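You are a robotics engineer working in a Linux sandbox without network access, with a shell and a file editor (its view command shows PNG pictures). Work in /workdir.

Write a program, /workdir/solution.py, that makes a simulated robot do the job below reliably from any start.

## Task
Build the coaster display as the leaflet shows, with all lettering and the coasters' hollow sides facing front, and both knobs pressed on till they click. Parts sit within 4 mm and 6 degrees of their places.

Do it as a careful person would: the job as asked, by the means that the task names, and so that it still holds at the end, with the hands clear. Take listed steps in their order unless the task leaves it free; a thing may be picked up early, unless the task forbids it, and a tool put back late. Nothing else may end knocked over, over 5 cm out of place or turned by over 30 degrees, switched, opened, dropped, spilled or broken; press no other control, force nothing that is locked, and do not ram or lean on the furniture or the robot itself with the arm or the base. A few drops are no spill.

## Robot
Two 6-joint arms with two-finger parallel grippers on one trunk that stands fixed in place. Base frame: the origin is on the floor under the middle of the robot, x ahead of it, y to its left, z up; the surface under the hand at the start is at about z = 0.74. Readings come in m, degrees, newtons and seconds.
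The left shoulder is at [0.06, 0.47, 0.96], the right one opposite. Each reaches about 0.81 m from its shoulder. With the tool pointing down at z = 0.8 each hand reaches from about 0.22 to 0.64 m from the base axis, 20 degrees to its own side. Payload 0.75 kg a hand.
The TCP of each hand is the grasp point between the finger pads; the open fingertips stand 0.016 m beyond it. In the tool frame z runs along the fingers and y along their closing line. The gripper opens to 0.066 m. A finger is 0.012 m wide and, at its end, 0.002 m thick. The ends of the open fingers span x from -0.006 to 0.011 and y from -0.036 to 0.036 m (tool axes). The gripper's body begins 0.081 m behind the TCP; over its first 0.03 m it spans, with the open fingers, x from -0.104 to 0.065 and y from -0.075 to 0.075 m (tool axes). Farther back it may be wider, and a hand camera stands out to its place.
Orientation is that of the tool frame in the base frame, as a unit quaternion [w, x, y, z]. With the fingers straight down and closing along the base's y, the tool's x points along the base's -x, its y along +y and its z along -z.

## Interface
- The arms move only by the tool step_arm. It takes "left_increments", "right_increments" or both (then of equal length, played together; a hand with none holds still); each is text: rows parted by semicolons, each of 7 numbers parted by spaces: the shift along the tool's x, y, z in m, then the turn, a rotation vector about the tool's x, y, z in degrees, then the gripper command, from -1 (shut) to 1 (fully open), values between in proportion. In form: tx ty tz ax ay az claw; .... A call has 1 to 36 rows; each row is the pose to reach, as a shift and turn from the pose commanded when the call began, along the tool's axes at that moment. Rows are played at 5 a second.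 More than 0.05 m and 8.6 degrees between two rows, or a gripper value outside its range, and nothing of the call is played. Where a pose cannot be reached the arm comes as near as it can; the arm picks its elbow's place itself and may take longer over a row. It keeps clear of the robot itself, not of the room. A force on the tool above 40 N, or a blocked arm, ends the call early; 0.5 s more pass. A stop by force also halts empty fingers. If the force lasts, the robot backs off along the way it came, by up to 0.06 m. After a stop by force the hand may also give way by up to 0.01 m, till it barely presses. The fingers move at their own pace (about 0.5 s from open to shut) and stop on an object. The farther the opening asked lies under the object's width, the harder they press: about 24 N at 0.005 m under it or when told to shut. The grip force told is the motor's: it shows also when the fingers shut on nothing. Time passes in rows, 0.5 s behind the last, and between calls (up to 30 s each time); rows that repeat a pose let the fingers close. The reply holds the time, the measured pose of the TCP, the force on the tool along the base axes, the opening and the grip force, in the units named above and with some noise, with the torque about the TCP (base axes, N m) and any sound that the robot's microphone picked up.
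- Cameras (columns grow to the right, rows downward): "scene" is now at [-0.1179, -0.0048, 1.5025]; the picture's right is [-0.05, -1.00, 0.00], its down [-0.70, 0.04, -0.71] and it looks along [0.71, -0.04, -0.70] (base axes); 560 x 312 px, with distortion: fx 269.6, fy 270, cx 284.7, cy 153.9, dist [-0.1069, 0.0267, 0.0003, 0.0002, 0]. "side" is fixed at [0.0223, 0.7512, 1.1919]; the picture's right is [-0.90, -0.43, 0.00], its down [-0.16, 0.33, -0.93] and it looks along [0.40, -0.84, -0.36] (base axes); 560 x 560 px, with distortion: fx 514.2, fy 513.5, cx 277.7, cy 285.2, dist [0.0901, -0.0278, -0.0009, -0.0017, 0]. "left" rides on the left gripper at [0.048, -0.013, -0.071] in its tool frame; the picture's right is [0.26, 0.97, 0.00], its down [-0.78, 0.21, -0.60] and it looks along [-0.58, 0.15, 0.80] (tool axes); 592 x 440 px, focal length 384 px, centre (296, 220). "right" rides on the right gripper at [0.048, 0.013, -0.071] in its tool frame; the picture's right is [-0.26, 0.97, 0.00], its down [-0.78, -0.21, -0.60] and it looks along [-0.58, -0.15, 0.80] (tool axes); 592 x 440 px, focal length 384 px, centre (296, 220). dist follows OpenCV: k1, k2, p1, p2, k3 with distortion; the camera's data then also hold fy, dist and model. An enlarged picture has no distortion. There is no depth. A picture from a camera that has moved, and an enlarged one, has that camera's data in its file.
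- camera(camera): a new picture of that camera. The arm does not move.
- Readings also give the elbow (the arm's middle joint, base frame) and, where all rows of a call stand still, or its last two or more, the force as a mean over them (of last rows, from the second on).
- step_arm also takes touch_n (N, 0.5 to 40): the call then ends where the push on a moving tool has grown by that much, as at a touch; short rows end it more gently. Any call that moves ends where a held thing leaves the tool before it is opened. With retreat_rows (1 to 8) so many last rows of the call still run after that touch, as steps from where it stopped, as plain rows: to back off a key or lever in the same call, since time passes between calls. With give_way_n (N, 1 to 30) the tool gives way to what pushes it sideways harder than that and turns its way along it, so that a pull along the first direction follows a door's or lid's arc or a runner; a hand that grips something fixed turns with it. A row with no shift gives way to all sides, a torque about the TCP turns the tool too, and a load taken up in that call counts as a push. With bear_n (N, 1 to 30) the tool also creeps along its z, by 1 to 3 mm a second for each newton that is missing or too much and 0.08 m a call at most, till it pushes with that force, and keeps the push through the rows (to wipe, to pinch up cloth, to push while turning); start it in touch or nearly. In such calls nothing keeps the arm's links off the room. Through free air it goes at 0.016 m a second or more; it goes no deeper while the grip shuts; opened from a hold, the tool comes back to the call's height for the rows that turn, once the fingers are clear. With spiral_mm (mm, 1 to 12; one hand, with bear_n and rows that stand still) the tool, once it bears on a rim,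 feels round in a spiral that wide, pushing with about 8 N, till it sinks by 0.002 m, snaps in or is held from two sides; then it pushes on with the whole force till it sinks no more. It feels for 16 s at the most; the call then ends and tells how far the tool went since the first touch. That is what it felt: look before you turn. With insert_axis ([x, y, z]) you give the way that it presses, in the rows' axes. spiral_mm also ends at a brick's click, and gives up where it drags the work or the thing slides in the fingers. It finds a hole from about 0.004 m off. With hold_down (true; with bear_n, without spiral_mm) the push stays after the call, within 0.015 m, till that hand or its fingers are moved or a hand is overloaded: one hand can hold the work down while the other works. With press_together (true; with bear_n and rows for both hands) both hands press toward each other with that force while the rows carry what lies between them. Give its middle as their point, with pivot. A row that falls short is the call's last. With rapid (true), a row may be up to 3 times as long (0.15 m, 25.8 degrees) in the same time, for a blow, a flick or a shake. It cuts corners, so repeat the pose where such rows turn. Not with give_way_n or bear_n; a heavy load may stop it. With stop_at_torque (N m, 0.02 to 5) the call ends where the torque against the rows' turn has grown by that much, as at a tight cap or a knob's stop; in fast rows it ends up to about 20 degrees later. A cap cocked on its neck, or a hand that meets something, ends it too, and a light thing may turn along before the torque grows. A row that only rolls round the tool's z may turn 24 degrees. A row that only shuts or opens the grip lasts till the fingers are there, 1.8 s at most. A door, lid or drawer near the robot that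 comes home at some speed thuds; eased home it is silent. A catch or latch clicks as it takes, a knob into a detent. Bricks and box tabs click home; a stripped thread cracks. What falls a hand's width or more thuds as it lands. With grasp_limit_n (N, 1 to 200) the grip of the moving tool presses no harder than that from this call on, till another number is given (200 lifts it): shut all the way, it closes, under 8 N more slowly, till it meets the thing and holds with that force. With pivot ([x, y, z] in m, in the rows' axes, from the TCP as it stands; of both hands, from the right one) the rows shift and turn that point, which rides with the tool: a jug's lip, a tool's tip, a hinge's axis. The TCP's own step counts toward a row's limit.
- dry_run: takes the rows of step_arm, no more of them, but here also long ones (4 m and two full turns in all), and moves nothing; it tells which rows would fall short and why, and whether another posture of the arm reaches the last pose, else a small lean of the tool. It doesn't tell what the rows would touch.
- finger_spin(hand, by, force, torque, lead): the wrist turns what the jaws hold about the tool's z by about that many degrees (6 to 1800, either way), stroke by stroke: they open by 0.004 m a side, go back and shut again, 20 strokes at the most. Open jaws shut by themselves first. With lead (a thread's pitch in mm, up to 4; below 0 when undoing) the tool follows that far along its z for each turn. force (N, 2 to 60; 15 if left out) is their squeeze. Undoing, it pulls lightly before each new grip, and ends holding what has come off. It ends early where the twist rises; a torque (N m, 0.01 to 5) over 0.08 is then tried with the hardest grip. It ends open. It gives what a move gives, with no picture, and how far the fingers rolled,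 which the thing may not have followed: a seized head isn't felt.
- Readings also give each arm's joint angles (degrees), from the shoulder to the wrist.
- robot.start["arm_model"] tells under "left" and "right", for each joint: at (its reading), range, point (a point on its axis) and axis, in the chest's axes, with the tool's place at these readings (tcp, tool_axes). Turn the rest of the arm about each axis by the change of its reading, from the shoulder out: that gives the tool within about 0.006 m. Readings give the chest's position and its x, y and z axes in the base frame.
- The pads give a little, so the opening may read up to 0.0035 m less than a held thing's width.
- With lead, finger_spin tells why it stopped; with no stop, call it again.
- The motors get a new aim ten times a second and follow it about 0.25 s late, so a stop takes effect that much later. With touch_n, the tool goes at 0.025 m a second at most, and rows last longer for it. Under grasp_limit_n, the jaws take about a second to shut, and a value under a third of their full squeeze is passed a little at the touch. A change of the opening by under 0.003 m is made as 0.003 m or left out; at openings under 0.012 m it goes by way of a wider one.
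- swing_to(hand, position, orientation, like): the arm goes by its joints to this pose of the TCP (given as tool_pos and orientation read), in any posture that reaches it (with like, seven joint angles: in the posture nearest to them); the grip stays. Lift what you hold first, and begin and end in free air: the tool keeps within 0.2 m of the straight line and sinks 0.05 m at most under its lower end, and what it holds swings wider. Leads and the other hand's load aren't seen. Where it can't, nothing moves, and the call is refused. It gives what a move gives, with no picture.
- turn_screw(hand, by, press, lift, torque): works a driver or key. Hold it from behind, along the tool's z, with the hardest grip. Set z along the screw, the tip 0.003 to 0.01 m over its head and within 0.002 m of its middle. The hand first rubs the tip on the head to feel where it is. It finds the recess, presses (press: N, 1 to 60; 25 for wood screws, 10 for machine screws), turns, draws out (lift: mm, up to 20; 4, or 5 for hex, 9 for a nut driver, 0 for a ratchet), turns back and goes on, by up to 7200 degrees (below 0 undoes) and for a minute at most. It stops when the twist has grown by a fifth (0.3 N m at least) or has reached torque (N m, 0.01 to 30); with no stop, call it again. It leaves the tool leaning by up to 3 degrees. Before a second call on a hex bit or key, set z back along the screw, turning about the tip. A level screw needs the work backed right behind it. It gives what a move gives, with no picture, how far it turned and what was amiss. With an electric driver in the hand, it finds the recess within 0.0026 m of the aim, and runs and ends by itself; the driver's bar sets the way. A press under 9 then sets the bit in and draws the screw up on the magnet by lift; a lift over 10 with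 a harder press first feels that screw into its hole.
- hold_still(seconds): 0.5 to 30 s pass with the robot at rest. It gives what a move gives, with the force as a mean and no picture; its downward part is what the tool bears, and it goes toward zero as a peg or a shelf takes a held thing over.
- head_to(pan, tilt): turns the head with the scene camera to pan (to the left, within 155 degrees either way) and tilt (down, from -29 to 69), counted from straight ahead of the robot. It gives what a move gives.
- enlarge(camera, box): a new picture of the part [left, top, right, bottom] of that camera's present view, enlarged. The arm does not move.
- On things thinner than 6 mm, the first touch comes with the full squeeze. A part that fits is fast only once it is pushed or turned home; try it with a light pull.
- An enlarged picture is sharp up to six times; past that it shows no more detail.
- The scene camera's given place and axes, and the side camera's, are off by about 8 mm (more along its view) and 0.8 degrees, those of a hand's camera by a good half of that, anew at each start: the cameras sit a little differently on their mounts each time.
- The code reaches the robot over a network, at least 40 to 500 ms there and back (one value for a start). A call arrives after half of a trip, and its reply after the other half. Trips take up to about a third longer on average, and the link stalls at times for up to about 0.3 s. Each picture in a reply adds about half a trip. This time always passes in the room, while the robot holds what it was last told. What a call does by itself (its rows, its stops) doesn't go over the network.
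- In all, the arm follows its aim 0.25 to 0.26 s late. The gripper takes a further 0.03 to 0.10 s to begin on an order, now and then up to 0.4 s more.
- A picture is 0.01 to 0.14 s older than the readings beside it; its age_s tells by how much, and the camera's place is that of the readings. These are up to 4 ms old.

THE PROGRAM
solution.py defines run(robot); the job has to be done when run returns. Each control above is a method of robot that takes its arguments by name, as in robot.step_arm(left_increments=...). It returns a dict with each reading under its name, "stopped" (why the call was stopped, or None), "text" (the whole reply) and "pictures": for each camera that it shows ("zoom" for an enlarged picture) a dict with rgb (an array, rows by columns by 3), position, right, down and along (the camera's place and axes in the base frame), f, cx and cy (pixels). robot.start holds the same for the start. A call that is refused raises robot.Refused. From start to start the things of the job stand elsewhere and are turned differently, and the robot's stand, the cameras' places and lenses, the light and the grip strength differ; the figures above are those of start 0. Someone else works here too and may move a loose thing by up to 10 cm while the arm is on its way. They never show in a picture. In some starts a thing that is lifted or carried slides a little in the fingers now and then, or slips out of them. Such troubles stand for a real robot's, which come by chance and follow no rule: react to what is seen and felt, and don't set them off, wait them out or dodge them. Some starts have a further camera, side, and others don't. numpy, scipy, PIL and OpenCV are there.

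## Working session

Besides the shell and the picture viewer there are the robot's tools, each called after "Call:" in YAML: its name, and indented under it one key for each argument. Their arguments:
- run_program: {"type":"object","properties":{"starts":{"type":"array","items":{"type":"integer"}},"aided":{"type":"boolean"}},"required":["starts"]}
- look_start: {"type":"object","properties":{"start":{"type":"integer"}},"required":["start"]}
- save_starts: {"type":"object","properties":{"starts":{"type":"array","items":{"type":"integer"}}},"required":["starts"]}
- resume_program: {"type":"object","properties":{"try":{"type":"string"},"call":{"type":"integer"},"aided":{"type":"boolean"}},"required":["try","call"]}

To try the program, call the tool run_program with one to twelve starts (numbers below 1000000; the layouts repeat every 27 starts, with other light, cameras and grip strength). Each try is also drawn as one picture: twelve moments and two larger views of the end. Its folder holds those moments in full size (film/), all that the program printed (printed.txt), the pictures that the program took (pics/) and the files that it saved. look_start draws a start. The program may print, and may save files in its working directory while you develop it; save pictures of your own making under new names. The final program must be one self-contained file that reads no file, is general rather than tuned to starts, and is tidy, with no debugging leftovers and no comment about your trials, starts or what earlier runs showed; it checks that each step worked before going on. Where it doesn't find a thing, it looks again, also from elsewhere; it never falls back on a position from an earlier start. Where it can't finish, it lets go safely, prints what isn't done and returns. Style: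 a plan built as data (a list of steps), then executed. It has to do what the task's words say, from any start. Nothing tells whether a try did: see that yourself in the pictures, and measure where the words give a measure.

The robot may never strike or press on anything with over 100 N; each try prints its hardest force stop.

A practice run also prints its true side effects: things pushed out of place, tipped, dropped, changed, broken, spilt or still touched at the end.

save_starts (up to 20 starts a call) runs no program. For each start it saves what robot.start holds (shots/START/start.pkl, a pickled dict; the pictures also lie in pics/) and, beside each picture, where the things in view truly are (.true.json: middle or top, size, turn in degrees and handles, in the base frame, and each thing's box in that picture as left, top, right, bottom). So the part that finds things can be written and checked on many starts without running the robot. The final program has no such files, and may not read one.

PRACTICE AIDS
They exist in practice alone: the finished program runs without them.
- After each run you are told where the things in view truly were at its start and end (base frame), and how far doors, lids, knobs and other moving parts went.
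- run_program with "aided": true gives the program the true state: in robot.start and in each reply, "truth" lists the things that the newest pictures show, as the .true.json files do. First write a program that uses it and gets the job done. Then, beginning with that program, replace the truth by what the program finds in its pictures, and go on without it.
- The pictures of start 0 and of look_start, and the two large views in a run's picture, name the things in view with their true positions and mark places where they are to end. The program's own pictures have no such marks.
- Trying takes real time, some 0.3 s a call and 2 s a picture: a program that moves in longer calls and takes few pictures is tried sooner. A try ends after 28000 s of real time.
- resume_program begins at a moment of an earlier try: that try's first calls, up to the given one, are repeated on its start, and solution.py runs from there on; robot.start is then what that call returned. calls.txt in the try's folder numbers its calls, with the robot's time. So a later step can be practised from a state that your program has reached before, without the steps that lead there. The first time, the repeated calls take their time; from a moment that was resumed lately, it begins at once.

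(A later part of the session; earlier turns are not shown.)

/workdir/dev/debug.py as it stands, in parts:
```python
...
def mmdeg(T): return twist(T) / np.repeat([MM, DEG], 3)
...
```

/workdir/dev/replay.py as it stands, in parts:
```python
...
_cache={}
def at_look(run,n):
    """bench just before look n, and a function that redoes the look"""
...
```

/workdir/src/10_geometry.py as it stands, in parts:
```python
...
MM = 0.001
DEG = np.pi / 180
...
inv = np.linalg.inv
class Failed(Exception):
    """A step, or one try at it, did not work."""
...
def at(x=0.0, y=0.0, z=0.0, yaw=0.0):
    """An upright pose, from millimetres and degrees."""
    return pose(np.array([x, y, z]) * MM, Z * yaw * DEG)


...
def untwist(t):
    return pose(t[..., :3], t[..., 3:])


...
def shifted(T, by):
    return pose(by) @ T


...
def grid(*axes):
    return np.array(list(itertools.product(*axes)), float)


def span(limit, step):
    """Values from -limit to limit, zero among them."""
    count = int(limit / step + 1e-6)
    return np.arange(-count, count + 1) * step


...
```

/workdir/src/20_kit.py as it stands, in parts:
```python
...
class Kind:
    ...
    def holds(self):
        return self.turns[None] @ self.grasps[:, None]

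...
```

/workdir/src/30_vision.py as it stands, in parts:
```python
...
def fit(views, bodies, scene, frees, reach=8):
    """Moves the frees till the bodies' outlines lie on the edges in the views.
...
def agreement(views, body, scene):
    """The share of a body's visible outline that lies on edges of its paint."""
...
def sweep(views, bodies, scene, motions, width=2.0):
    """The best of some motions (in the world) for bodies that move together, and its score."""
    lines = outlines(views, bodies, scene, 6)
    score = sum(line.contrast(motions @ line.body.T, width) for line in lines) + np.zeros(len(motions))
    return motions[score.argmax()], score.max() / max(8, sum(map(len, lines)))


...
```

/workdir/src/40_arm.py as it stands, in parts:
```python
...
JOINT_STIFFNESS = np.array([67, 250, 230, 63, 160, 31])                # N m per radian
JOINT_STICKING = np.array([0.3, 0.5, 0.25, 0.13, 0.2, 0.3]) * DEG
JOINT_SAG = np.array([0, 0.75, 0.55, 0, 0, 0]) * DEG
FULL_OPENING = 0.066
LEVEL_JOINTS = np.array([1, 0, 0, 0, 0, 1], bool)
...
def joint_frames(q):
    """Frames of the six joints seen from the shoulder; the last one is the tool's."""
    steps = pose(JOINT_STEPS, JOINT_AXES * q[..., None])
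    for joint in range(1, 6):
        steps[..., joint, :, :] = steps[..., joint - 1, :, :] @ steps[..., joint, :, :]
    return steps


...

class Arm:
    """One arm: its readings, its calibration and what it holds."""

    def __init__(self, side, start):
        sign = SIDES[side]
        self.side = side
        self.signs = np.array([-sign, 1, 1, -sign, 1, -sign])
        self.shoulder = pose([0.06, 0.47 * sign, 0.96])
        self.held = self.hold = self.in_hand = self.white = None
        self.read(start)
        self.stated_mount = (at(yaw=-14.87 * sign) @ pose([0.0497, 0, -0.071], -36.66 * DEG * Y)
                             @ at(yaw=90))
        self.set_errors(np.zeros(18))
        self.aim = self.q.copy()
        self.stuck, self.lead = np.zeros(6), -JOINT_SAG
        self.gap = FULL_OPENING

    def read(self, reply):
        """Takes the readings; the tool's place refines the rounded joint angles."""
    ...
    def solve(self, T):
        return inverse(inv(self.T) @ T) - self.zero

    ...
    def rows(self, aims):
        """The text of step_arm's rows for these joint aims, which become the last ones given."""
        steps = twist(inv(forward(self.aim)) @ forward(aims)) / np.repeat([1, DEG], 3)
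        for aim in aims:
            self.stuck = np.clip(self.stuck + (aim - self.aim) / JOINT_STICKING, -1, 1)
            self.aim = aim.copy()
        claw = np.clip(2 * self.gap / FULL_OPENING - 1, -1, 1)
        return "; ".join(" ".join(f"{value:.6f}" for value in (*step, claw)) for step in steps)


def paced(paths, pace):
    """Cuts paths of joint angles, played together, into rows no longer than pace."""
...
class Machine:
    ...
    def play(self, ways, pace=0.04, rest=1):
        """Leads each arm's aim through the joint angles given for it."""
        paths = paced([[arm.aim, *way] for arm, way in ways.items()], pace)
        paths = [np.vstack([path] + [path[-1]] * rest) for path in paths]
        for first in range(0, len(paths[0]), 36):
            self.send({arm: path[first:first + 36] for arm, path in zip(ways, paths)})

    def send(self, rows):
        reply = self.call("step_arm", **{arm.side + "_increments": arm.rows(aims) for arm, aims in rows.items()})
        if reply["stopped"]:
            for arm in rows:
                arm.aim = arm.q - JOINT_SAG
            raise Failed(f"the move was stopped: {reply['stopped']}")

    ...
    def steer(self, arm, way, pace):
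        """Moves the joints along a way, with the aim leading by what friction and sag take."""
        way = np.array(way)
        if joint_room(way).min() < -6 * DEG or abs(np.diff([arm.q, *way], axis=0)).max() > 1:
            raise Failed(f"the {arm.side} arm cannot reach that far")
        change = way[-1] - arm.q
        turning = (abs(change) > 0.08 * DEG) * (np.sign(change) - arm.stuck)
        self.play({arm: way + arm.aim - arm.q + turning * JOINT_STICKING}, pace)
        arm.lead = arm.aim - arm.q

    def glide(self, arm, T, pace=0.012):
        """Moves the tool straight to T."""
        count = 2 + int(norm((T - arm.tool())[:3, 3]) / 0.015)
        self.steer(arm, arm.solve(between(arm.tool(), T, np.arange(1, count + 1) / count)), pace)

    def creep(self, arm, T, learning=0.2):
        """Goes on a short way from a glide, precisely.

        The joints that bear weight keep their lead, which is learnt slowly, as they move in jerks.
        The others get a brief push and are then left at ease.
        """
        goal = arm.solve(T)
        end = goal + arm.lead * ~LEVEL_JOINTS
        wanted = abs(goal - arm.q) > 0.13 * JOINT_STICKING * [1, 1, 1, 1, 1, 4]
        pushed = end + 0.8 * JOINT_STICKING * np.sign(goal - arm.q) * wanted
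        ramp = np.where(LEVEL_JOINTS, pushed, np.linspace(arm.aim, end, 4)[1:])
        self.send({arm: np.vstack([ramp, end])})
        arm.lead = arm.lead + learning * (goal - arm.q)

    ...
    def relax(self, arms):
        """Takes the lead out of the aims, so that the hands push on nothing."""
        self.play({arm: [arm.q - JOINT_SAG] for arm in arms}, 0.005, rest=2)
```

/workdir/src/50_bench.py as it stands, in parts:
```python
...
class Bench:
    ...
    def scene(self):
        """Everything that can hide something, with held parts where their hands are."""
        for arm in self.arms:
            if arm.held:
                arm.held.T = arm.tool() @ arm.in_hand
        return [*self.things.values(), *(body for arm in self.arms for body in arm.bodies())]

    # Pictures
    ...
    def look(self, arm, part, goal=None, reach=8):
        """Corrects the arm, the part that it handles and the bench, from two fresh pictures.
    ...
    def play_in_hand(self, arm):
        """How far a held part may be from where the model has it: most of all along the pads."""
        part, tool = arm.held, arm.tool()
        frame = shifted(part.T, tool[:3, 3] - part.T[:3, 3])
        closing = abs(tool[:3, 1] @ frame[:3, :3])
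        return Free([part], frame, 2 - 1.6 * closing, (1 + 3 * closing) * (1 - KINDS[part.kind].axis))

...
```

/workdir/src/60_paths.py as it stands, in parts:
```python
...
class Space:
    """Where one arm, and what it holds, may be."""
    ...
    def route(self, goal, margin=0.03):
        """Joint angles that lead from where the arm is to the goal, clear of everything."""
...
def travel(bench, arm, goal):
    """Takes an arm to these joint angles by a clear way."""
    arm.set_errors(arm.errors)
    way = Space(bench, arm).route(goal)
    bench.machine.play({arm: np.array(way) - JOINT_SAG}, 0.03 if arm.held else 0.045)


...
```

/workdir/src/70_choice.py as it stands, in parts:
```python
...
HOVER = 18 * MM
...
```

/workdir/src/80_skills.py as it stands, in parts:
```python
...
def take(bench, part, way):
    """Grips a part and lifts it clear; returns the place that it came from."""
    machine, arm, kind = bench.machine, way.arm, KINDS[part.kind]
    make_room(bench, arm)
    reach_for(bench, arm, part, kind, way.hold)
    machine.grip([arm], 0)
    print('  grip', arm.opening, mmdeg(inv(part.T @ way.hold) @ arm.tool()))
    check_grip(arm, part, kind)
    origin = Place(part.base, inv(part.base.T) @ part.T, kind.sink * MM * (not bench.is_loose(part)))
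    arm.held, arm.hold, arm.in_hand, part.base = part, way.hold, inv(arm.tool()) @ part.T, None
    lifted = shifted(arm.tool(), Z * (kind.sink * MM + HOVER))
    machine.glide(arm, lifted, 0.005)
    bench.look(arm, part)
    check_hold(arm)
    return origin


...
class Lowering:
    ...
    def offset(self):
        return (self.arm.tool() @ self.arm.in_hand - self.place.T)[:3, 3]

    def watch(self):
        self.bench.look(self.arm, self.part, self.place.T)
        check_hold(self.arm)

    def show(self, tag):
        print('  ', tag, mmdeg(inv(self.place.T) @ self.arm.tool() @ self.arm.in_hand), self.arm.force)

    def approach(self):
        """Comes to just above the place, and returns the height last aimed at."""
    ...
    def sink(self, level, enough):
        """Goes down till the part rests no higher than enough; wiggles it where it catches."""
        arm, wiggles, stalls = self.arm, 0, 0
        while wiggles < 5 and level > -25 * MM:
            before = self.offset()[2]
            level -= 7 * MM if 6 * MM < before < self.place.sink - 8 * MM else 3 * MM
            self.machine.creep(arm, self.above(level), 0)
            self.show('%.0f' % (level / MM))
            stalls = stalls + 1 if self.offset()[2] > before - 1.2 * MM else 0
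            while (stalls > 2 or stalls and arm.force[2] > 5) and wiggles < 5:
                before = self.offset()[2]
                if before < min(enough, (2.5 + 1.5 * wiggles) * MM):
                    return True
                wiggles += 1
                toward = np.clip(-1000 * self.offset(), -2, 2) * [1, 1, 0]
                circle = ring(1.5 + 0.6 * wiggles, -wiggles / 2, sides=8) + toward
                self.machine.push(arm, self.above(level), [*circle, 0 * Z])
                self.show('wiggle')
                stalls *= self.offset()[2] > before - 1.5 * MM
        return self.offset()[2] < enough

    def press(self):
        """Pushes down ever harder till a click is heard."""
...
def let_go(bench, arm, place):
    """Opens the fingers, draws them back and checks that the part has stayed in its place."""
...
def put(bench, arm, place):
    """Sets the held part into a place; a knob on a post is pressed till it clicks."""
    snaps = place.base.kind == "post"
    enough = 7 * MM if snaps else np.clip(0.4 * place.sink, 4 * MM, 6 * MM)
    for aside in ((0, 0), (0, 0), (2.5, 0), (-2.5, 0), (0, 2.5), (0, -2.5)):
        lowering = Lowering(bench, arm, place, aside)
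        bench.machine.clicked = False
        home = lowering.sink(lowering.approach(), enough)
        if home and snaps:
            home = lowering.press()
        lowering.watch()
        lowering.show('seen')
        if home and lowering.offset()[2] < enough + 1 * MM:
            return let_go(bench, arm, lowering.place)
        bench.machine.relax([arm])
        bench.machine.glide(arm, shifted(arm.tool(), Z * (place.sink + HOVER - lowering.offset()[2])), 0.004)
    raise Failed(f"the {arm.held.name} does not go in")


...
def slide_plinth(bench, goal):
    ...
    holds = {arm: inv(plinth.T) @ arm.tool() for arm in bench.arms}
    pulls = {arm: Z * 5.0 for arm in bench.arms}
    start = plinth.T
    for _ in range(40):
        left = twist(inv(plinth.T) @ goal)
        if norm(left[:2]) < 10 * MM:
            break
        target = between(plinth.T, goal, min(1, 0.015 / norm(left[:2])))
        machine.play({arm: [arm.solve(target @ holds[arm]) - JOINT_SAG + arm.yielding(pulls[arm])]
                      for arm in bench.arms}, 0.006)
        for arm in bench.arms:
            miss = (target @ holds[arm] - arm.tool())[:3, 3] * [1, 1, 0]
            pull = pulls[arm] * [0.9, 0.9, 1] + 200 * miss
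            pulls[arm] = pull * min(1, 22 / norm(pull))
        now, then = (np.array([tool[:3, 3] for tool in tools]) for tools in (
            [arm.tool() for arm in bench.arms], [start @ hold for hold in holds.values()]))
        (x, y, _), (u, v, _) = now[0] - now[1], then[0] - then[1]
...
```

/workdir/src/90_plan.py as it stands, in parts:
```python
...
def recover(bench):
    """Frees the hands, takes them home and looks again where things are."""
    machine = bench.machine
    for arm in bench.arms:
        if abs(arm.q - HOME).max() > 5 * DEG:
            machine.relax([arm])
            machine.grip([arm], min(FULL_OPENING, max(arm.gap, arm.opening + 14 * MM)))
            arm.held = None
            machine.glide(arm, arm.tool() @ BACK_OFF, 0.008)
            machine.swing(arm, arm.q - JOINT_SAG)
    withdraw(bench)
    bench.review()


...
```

View /workdir/dev/a.png

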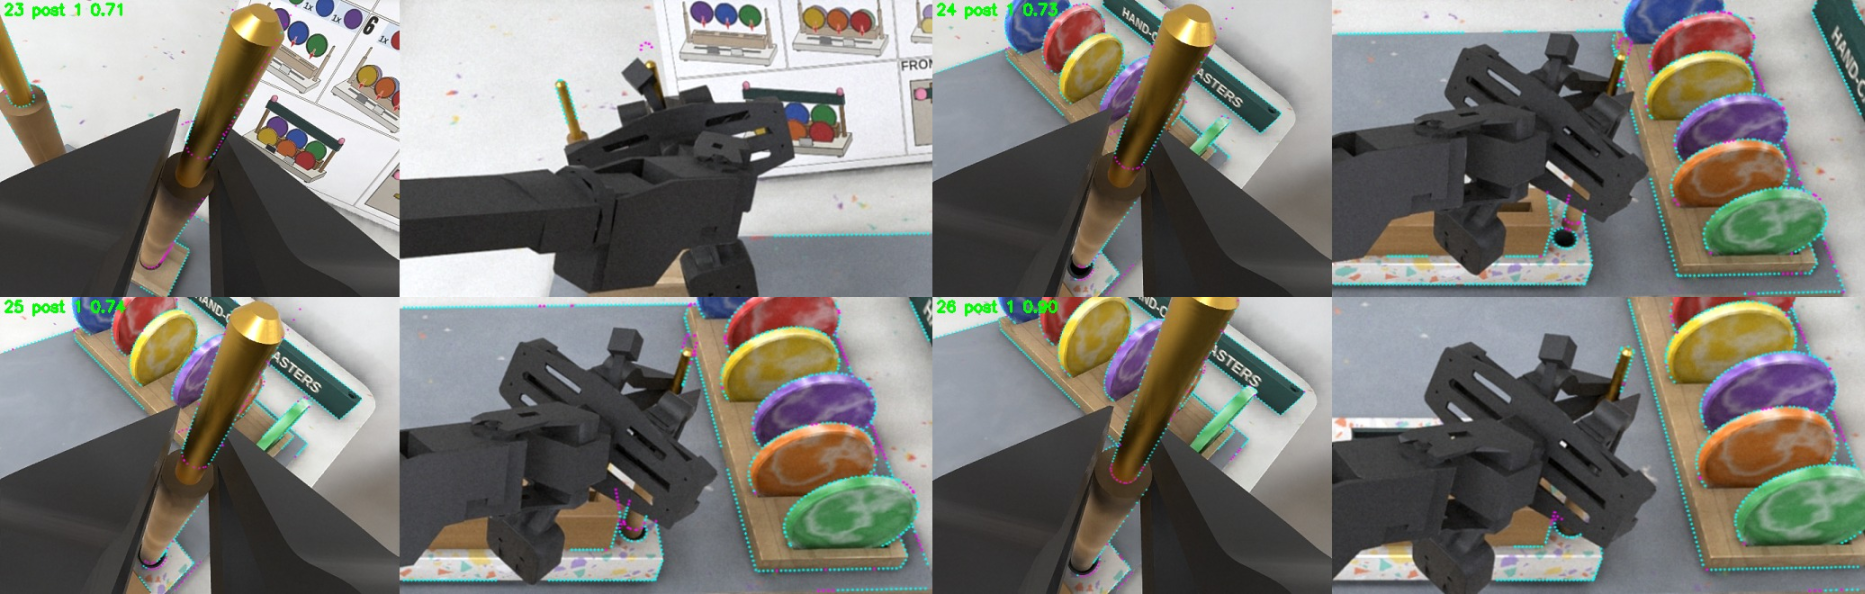

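```bash
cd /workdir && python - <<'EOF'
def sub(f,a,b,n=1):
    s=open(f).read(); assert s.count(a)==n,(f,a,s.count(a)); open(f,'w').write(s.replace(a,b))
F='src/40_arm.py'
sub(F,'''JOINT_STICKING = np.array([0.3, 0.5, 0.25, 0.13, 0.2, 0.3]) * DEG
JOINT_SAG = np.array([0, 0.75, 0.55, 0, 0, 0]) * DEG
''','')
sub(F,'''class Arm:
''','''def shoulder_load(q):
    """The arm's weight on the shoulder's lifting joint: about 1 when it is stretched out."""
    outward = joint_frames(q * [0, 1, 1, 1, 1, 1])[..., 0, 3]
    return (outward @ [0, 0, 1, 0, 1, 0.4])[..., None]


def sag(q):
    """By how much the joints hang behind their aims, friction apart."""
    return ([0, 0, 0.55, 0, 0, 0] + shoulder_load(q) * [0, 1.27, 0, 0, 0, 0]) * DEG


def sticking(q):
    """By how much more an aim must lead before its joint moves."""
    return ([0.3, 0.27, 0.25, 0.13, 0.2, 0.3] + shoulder_load(q) * [0, 0.47, 0, 0, 0, 0]) * DEG


class Arm:
''')
sub(F,'np.zeros(6), -JOINT_SAG','np.zeros(6), -sag(self.q)')
sub(F,'''        for aim in aims:
            self.stuck = np.clip(self.stuck + (aim - self.aim) / JOINT_STICKING, -1, 1)
''','''        for aim, band in zip(aims, sticking(aims)):
            self.stuck = np.clip(self.stuck + (aim - self.aim) / band, -1, 1)
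''')
sub(F,'arm.aim = arm.q - JOINT_SAG','arm.aim = arm.q - sag(arm.q)')
sub(F,'turning * JOINT_STICKING}','turning * sticking(arm.q)}')
sub(F,'0.13 * JOINT_STICKING *','0.13 * sticking(goal) *')
sub(F,'0.8 * JOINT_STICKING *','0.8 * sticking(goal) *')
sub(F,'[arm.q - JOINT_SAG]','[arm.q - sag(arm.q)]')
sub(F,'''    def creep(self''','''    def lift(self, arm, height):
        """Raises the tool straight up, and makes sure that it has got there."""
        goal = shifted(arm.tool(), Z * height)
        for _ in range(3):
            self.glide(arm, goal, 0.005)
            if (goal - arm.tool())[2, 3] < 7 * MM:
                return
        raise Failed(f"the {arm.side} hand does not rise")

    def creep(self''')
F='src/60_paths.py'
sub(F,'''    way = Space(bench, arm).route(goal)
    bench.machine.play({arm: np.array(way) - JOINT_SAG}, 0.03 if arm.held else 0.045)
''','''    pace = 0.03 if arm.held else 0.045
    way = paced([[arm.q, *Space(bench, arm).route(goal)]], 0.8 * pace)[0]
    rising = (np.diff([arm.q, *way], axis=0) < 0) * [0, 1, 0, 0, 0, 0]
    bench.machine.play({arm: way - sag(way) - rising * sticking(way)}, pace)
''')
F='src/80_skills.py'
sub(F,'''    lifted = shifted(arm.tool(), Z * (kind.sink * MM + HOVER))
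    machine.glide(arm, lifted, 0.005)
''','''    machine.lift(arm, kind.sink * MM + HOVER)
''')
sub(F,'''        bench.machine.glide(arm, shifted(arm.tool(), Z * (place.sink + HOVER - lowering.offset()[2])), 0.004)
''','''        bench.machine.lift(arm, place.sink + HOVER - lowering.offset()[2])
''')
sub(F,'''        home = lowering.sink(lowering.approach(), enough)
        if home and snaps:
            home = lowering.press()
        lowering.watch()
        lowering.show('seen')
        if home and lowering.offset()[2] < enough + 1 * MM:
            return let_go(bench, arm, lowering.place)
''','''        lowering.sink(lowering.approach(), enough)
        lowering.watch()
        lowering.show('seen')
        home = lowering.offset()[2] < enough + 1 * MM
        if snaps:
            home = bench.machine.clicked or home and lowering.press()
        if home:
            return let_go(bench, arm, lowering.place)
''')
sub(F,'''(2.5 + 1.5 * wiggles) * MM):
                    return True
''','''(2.5 + 1.5 * wiggles) * MM):
                    return
''')
sub(F,'''        return self.offset()[2] < enough

''','''
''')
sub(F,'''        machine.play({arm: [arm.solve(target @ holds[arm]) - JOINT_SAG + arm''','''        machine.play({arm: [arm.solve(target @ holds[arm]) - sag(arm.q) + arm''')
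sub('src/90_plan.py','arm.q - JOINT_SAG','arm.q - sag(arm.q)')
F='src/50_bench.py'
sub(F,'''        if arm.held:
            arm.in_hand = inv(arm.tool()) @ arm.held.T
        return agreement(views, part, scene)
''','''        seen = agreement(views, part, scene)
        if part is arm.held:
            if seen < 0.88:
                seen = self.find_in_hand(arm, views, scene, seen)
            arm.in_hand = inv(arm.tool()) @ part.T
        return seen

    def find_in_hand(self, arm, views, scene, seen):
        """Tries whether the held part has slid or turned between the pads; gives its agreement."""
        part, tool = arm.held, arm.tool()
        turns = [0] if part.kind == "coaster" else span(24, 3) * DEG
        slides = untwist(grid(span(18, 3) * MM, [0], span(18, 3) * MM, [0], turns, [0]))
        swept = sweep(views, [part], scene, tool @ slides @ inv(tool), 3)[0]
        options = [(seen + 0.07, part.T)]
        for part.T in np.array([swept, at(z=-14), at(z=-7), at(z=7)]) @ part.T:
            fit(views, [part], scene, [self.play_in_hand(arm)], 10)
            options.append((agreement(views, part, scene), part.T))
        part.T = max(options, key=lambda option: option[0])[1]
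        if part.T is not options[0][1]: print('slide', part.name, np.array([o[0] for o in options]), mmdeg(inv(options[0][1]) @ part.T))
        return agreement(views, part, scene)
''')
EOF
grep -n JOINT_S src/*.py; cat > dev/x.py <<'EOF'
exec(open('/workdir/dev/replay.py').read())
import time
for run in sys.argv[1:]:
    at_look(run,0); S=_cache[run][1]; t=time.time(); print(run)
    for n in range(len(S)):
        d=pickle.loads(S[n][0])['arms'][S[n][2]=='right']
        if not d['held']: continue
        b,arm,part,a,k=at_look(run,n); b.look(arm,part,*a,**k)
    print(time.time()-t)
EOF
export OMP_NUM_THREADS=1; (python dev/x.py 021_start26 021_start4 020_start0 > dev/o1.txt &  python dev/x.py 021_start8 021_start7 020_start3 > dev/o2.txt; wait); cat dev/o1.txt dev/o2.txt
```

```text
src/40_arm.py:8:JOINT_STEPS = np.array([[0, 0, 0], [0, 0, 0], [ELBOW_OFFSET, 0, LINK],
src/40_arm.py:13:JOINT_STIFFNESS = np.array([67, 250, 230, 63, 160, 31])                # N m per radian
src/40_arm.py:41:    steps = pose(JOINT_STEPS, JOINT_AXES * q[..., None])
src/40_arm.py:175:        return jacobian(self.q)[:3].T @ (force @ self.T[:3, :3]) / JOINT_STIFFNESS
021_start26
slide post 1 [0.78 0.82 0.82 0.74 0.62] [  1.71   0.39 -13.33   0.26  -1.21   0.  ]
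slide post 1 [0.8  0.84 0.85 0.84 0.72] [  0.4    0.43 -13.25   0.17  -0.18  -0.  ]
slide post 1 [0.81 0.84 0.85 0.87 0.71] [  0.14   0.07 -11.82   0.03  -0.06  -0.  ]
4.812883615493774
021_start4
slide knob 2 [0.8  0.83 0.38 0.52 0.9 ] [ 2.11  0.96  2.29  0.4  -1.57  0.01]
slide knob 2 [0.78 0.56 0.38 0.5  0.89] [ 1.72  0.99  1.9   0.67 -1.46  0.02]
slide knob 2 [0.73 0.9  0.37 0.41 0.79] [ 3.14  1.19  1.4   2.29 -8.71  0.07]
16.83983612060547
020_start0
slide post 2 [0.48 0.56 0.34 0.32 0.41] [ 0.15 -0.3   7.92 -3.07  4.4   0.09]
slide post 2 [0.63 0.66 0.41 0.55 0.56] [-0.17 -0.06 -0.22 -2.58  1.35 -0.04]
slide post 2 [0.6  0.54 0.43 0.49 0.62] [-0.11 -0.35  6.98 -0.14  0.05 -0.  ]
slide black tile [0.38 0.41 0.12 0.38 0.35] [-0.36 -7.37  3.06 -9.49  0.11  0.22]
slide black tile [0.61 0.63 0.71 0.68 0.52] [  1.39   4.39 -10.28   4.98  -0.64  -1.52]
slide knob 1 [0.74 0.74 0.21 0.61 0.66] [-0.9  -1.25 -0.69 -2.9   4.07  0.1 ]
19.203906297683716
021_start8
slide white tile [0.9  0.87 0.83 0.82 0.99] [-0.19  0.08  0.46  0.25 -0.07  0.64]
slide black tile [0.68 0.6  0.11 0.75 0.42] [-0.41 -1.4  -3.83 -2.23  0.27 -1.02]
slide knob 1 [0.81 0.71 0.56 0.75 0.93] [-0.73  4.39  5.26  3.41  0.44  0.02]
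slide knob 2 [0.94 0.96 0.62 0.85 0.96] [-1.43 -0.45  1.21 -0.18  3.52  0.02]
slide knob 2 [0.76 0.91 0.47 0.5  0.85] [-3.9  -0.25  0.87 -0.18 11.26  0.03]
slide knob 2 [0.75 0.87 0.47 0.55 0.89] [-3.61 -0.69  2.57 -0.18  2.09  0.01]
slide knob 2 [0.74 0.69 0.36 0.57 0.92] [-4.23 -0.65  2.6  -0.2   3.71 -0.  ]
18.924875259399414
021_start7
slide black tile [0.34 0.67 0.29 0.11 0.44] [ 1.75  4.71  3.33  5.88 -2.12  0.44]
slide knob 1 [0.35 0.42 0.26 0.29 0.22] [  6.89  -4.5  -18.55   4.65   1.75  -0.11]
19.782835006713867
020_start3
slide post 1 [0.81 0.74 0.66 0.82 0.69] [ 0.18  0.03 -7.31 -0.   -0.16  0.  ]
slide post 2 [0.51 0.59 0.42 0.4  0.47] [-0.65 -0.67 -4.45 -2.2   3.45  0.26]
slide post 2 [0.64 0.88 0.52 0.53 0.61] [-0.1  -0.    0.15 -2.2   2.67  0.05]
slide post 2 [0.66 0.91 0.54 0.54 0.64] [-0.14 -0.04  0.1  -1.94  2.4   0.04]
slide post 2 [0.63 0.87 0.46 0.51 0.63] [-1.05 -0.75 -1.51 -1.79  2.29  0.07]
slide black tile [0.67 0.69 0.13 0.8  0.59] [-0.25 -1.09 -3.66 -2.29  0.21 -0.95]
slide knob 1 [0.86 0.95 0.56 0.79 0.89] [-1.9   1.73  0.73  4.7   3.66  0.06]
slide knob 1 [0.5  0.48 0.19 0.51 0.43] [ 1.24 -1.73 -3.11 -1.18 -1.44  0.01]
slide knob 1 [0.59 0.54 0.53 0.6  0.51] [-0.7   1.04 -1.81  1.28  2.88  0.06]
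slide knob 1 [0.66 0.58 0.23 0.68 0.57] [ 0.2   1.18 -1.59  1.39  1.52  0.05]
22.12057590484619
```

```bash
cd /workdir; ls; wc -l src/*.py dev/*.py; cat dev/build.sh; cat src/10_geometry.py src/20_kit.py
```

```text
dev
pics
runs
shots
solution.py
src
start0
   193 src/10_geometry.py
   114 src/20_kit.py
   250 src/30_vision.py
   299 src/40_arm.py
   257 src/50_bench.py
   152 src/60_paths.py
   110 src/70_choice.py
   217 src/80_skills.py
   130 src/90_plan.py
    54 dev/armfit.py
    25 dev/armfit2.py
    50 dev/ba0.py
    71 dev/ba1.py
    76 dev/base.py
    22 dev/base2.py
    18 dev/cad.py
    76 dev/debug.py
    41 dev/e1.py
    23 dev/e2.py
    32 dev/e3.py
   102 dev/eng.py
    18 dev/fake.py
    25 dev/feas.py
    32 dev/k.py
    18 dev/kin0.py
    14 dev/lay.py
     8 dev/looks.py
    22 dev/m.py
    15 dev/mont.py
    15 dev/one.py
    20 dev/rect.py
    39 dev/replay.py
    12 dev/surv.py
    26 dev/t1.py
    38 dev/t2.py
    10 dev/t3.py
     9 dev/x.py
     8 dev/y.py
  2641 total
#!/bin/bash
cd /workdir
cat src/*.py > solution.py
for f in "$@"; do cat dev/$f.py >> solution.py; done
python -m py_compile solution.py && wc -l solution.py; rm -rf __pycache__
"""Builds the coaster display with two soft arms, a head camera and two hand cameras.

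The program keeps a model of the bench: each thing is a few convex solids with a
pose.  Poses are found, and kept up to date, by fitting the solids' outlines to
the pictures.  The same fit calibrates the head camera and the arms.  Grasps and
paths are chosen in the model.  PLAN, at the end of the file, lists the steps.
"""
import itertools
from dataclasses import dataclass

import cv2
import numpy as np
from scipy.ndimage import gaussian_filter1d
from scipy.optimize import least_squares
from scipy.spatial import ConvexHull
from scipy.spatial.transform import Rotation

MM = 0.001
DEG = np.pi / 180
X, Y, Z = np.eye(3)
inv = np.linalg.inv


class Failed(Exception):
    """A step, or one try at it, did not work."""


# ---------------------------------------------------------------------------
# Poses and solids
# ---------------------------------------------------------------------------

def norm(v, **options):
    return np.linalg.norm(v, axis=-1, **options)


def unit(v):
    return v / (norm(v, keepdims=True) + 1e-12)


def pose(shift=(0, 0, 0), turn=(0, 0, 0)):
    """4x4 poses from shifts and rotation vectors, which may be arrays of them."""
    shift, turn = np.broadcast_arrays(np.array(shift, float), np.array(turn, float))
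    T = np.zeros(shift.shape[:-1] + (4, 4))
    matrices = Rotation.from_rotvec(turn.reshape(-1, 3).copy()).as_matrix()
    T[..., :3, :3] = matrices.reshape(shift.shape + (3,))
    T[..., :3, 3] = shift
    T[..., 3, 3] = 1
    return T


def at(x=0.0, y=0.0, z=0.0, yaw=0.0):
    """An upright pose, from millimetres and degrees."""
    return pose(np.array([x, y, z]) * MM, Z * yaw * DEG)


def twist(T):
    """The shift and the rotation vector of poses, as six numbers each."""
    turn = Rotation.from_matrix(T[..., :3, :3].reshape(-1, 3, 3)).as_rotvec()
    return np.concatenate([T[..., :3, 3], turn.reshape(T.shape[:-2] + (3,))], -1)


def untwist(t):
    return pose(t[..., :3], t[..., 3:])


def carry(T, points):
    """Points moved by a pose, or by each of several poses."""
    return points @ np.swapaxes(T[..., :3, :3], -1, -2) + T[..., None, :3, 3]


def shifted(T, by):
    return pose(by) @ T


def between(A, B, shares):
    """Poses on the straight way from A to B."""
    return A @ untwist(np.multiply.outer(shares, twist(inv(A) @ B)))


def heading(T):
    return np.arctan2(T[1, 0] - T[0, 1], T[0, 0] + T[1, 1])


def grid(*axes):
    return np.array(list(itertools.product(*axes)), float)


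def span(limit, step):
    """Values from -limit to limit, zero among them."""
    count = int(limit / step + 1e-6)
    return np.arange(-count, count + 1) * step


def block(xs, ys, zs, bevel=0.0):
    """Corners of a box with bevelled edges; all solids are given in millimetres."""
    corners = grid(xs, ys, zs)
    inward = np.sign(corners.mean(0) - corners) * bevel
    return np.unique(np.vstack([corners + inward * (1 - axis) for axis in (X, Y, Z)]), axis=0)


def ring(radius, z, x=0.0, y=0.0, sides=20):
    angle = np.arange(sides) * 2 * np.pi / sides
    radius = radius * 3 / (2 + np.cos(np.pi / sides))
    return np.column_stack([x + radius * np.cos(angle), y + radius * np.sin(angle), 0 * angle + z])


def lathe(profile, **options):
    return np.vstack([ring(radius, z, **options) for radius, z in profile])


def patch(x, y, depth, width, z):
    corners = np.array([[-1, -1, 0], [1, -1, 0], [1, 1, 0], [-1, 1, 0]])
    return corners * [depth / 2, width / 2, 0] + [x, y, z]


class Shape:
    """Convex solids and flat marks on them, each with the name of its paint."""

    def __init__(self, solids, marks=()):
        self.hulls, self.points = [], np.vstack([points for _, points in solids]) * MM
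        edges = []
        for paint, points in solids:
            points = points * MM
            hull = ConvexHull(points)
            middle = (points.min(0) + points.max(0)) / 2
            planes = np.unique(hull.equations.round(6), axis=0)
            self.hulls.append((planes, middle, norm(points - middle).max()))
            normals = hull.equations[:, :3]
            for face, corners in enumerate(hull.simplices):
                for corner, other in enumerate(hull.neighbors[face]):
                    if paint and other > face and normals[face] @ normals[other] < 0.99999:
                        a, b = points[np.delete(corners, corner)]
                        edges.append((a, b, normals[face], normals[other],
                                      unit(normals[face] + normals[other]), paint, False))
        for paint, points in marks:
            normal = unit(np.cross(points[1] - points[0], points[2] - points[1]))
            for a, b in zip(points * MM, np.roll(points, -1, 0) * MM):
                edges.append((a, b, normal, normal, unit(np.cross(b - a, normal)), paint, True))
        if edges:
            self.a, self.b, self.face, self.other, self.out, self.paint, self.mark = map(
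                np.array, zip(*edges))
        self.middle = (self.points.min(0) + self.points.max(0)) / 2
        self.radius = norm(self.points - self.middle).max()


@dataclass(eq=False)
class Body:
    """A thing in the model; base is the body that it rests on."""
    shape: Shape
    T: np.ndarray
    name: str = ""
    kind: str = ""
    base: "Body" = None

    @property
    def middle(self):
        return carry(self.T, self.shape.middle[None])[0]

    @property
    def points(self):
        return carry(self.T, self.shape.points)


def hidden(eye, points, bodies):
    """Which of the points the bodies hide from the eye."""
    covered = np.zeros(len(points), bool)
    for body in bodies:
        back = inv(body.T)
        origin = carry(back, eye[None])[0]
        rays = carry(back, points) - origin
        lengths = (rays * rays).sum(1)
        for planes, middle, radius in body.shape.hulls:
            nearest = origin + np.clip(rays @ (middle - origin) / lengths, 0, 1)[:, None] * rays
            near = np.flatnonzero((norm(nearest - middle) < radius) & ~covered)
            if len(near):
                slope = rays[near] @ planes[:, :3].T + 1e-15
                cut = -(planes[:, :3] @ origin + planes[:, 3] + 0.4 * MM) / slope
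                enter = np.where(slope < 0, cut, 0).max(1, initial=0)
                covered[near] = enter < np.where(slope > 0, cut, 1).min(1, initial=1)
    return covered


def clearance(points, radii, bodies, enough=0.04):
    """Least gap between the bodies and each row of balls (points: rows x balls x 3)."""
    gap = np.full(points.shape[:2], enough)
    for body in bodies:
        rows, balls = np.nonzero(norm(points - body.middle) < body.shape.radius + radii + enough)
        if len(rows):
            local = carry(inv(body.T), points[rows, balls])
            for planes, _, _ in body.shape.hulls:
                distance = (local @ planes[:, :3].T + planes[:, 3]).max(1) - radii[balls]
                gap[rows, balls] = np.minimum(gap[rows, balls], distance)
    return gap.min(1)


# ---------------------------------------------------------------------------
# The kit.  Each part's x axis points away from its front, its z axis up.
# ---------------------------------------------------------------------------

TABLE_TOP = 0.740
BOARD_THICKNESS = 9
COLOURS = ("purple", "blue", "green", "yellow", "orange", "red")
SIDES = {"left": 1, "right": -1}


def coaster_shape(colour):
    disc = lathe([(49, -5), (50, -3.8), (50, 3.8), (49, 5)], sides=40)
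    return Shape([(colour, disc[:, [2, 0, 1]])])


def tile_shape(colour):
    return Shape([(colour, block((-3, 3), (-25, 25), (0, 42), 0.8))])


BOARD = Shape(
    [(None, block((-170, 170), (-400, 400), (-BOARD_THICKNESS, 0))),
     ("wood", block((-150, 150), (-375.5, -255), (0, 17), 0.8)),
     ("wood", block((95, 135), (245, 365), (0, 17), 0.8)),
     ("wood", block((-145, -45), (269.5, 340.5), (0, 17), 0.8))],
    [("grey", patch(0, 0, 339, 799, 0))])
PLINTH = Shape(
    [("stone", block((-65, 65), (-200, 200), (-32, 0), 0.8))]
    + [("brass", lathe([(4, 0), (4, 12), (2, 14)], x=38, y=y, sides=12)) for y in (53, -53)],
    [("hole", ring(10.8, 0, 38, y)) for y in (180, -180)]
    + [("hole", patch(-11, y, 15.7, 84, 0)) for y in (106, 0, -106)]
    + [("hole", patch(-47, y, 11.8, 56, 0)) for y in (53, -53)])
RISER = Shape([("wood", block((-20, 20), (-160, 160), (0, 45), 0.9))])
SIGN = Shape([("teal", block((-10, 10), (-194, 194), (0, 40), 0.8))])
POST = Shape([("wood", lathe([(7.9, 0), (7.9, 154)])),
              ("brass", lathe([(3.9, 154), (3.9, 202), (2, 204)], sides=12))])
KNOB = Shape([("pink", lathe([(6.5, 0), (10.5, 5.5), (12.5, 12), (12.3, 16.5), (10, 22),
                              (6, 25.8), (1, 27)]))])

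PLINTH_HEIGHT = 42
COASTER_RACK = [at(-135 + 54 * n, -304.5 if n % 2 else -320.3, 50.6) for n in range(6)]
TILE_RACK = [at(x, 305, 4) for x in (-65, -125)]
POST_STAND = [at(115, y, 0.5) for y in (270, 340)]

# Where the leaflet puts each part, seen from the middle of the plinth's top.
SEATS = {
    "riser": at(38, 0, 0),
    "post 1": at(38, -180, -22),
    "post 2": at(38, 180, -22),
    "black tile": at(-47, 53, -12),
    "white tile": at(-47, -53, -12),
    "purple coaster": at(38, 106, 77),
    "blue coaster": at(38, 0, 77),
    "green coaster": at(38, -106, 77),
    "yellow coaster": at(-11, 106, 32),
    "orange coaster": at(-11, 0, 32),
    "red coaster": at(-11, -106, 32),
    "sign": at(38, 0, 132),
    "knob 1": at(38, -180, 172),
    "knob 2": at(38, 180, 172),
}

FINGERS_DOWN = pose(turn=np.pi * unit(X + Y))


def grasps(points, tilts):
    """Tool poses on a part that close along its x, tilted about it, either way round."""
    return np.array([at(*point) @ pose(turn=X * tilt * DEG) @ FINGERS_DOWN @ at(yaw=roll)
                     for point in points for tilt in tilts for roll in (0, 180)])


def spins(axis, step):
    return pose(turn=np.outer(np.arange(0, 360, step) * DEG, axis))


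@dataclass
class Kind:
    """How parts of one kind are handled; lengths in millimetres."""
    width: float            # between the fingers
    grasps: np.ndarray
    turns: np.ndarray       # the turns that leave the part looking the same
    sink: float             # how far it goes down from first touch to its seat
    slack: float = 9        # between each open finger and the part
    axis: np.ndarray = 0.0  # about which it is round
    shallow: float = 0.0    # the cost of each millimetre by which a grasp is higher than the first

    @property
    def holds(self):
        return self.turns[None] @ self.grasps[:, None]

    @property
    def gap(self):
        return (self.width + 2 * self.slack) * MM


# A coaster is held by its rim on one side and by its back on the other, so it leans in the pads.
COASTER_GRASPS = at(z=41) @ pose(turn=-Y * 4 * DEG) @ grasps([(0, 0, 0)], [0])
POST_GRASPS = np.vstack([grasps([(0, 0, 140)], range(0, 101, 10)),
                         grasps([(0, 0, 100), (0, 0, 120)], range(60, 101, 10))])
KINDS = {
    "riser": Kind(40, grasps([(0, 0, 38), (0, 0, 49)], span(35, 5)), spins(Z, 180), 14, 5, shallow=0.1),
    "sign": Kind(20, grasps([(0, 0, 34), (0, 0, 44)], span(35, 5)), spins(Z, 360), 50, 5, shallow=0.1),
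    "post": Kind(16, POST_GRASPS, spins(Z, 10), 22, axis=Z),
    "tile": Kind(6, grasps([(0, 0, 42)], span(45, 5)), spins(Z, 360), 12),
    "coaster": Kind(10, COASTER_GRASPS, spins(X, 5), 18, 7, axis=X),
    "knob": Kind(25, grasps([(0, 0, 14)], range(0, 51, 10)) @ at(z=-8), spins(Z, 15), 10, axis=Z),
}
# The plinth is held by a pin, or by the wall between a coaster slot and its front.
HANDLES = [
    Kind(8, at(z=9) @ grasps([(0, 0, 0)], range(0, 61, 10)) @ at(z=-12),
         np.vstack([at(38, y) @ spins(Z, 10) for y in (53, -53)]), 0),
    Kind(48, grasps([(-41, y, 8) for y in (120, -120)], span(45, 5)), spins(Z, 360), 0, 3),
]
```

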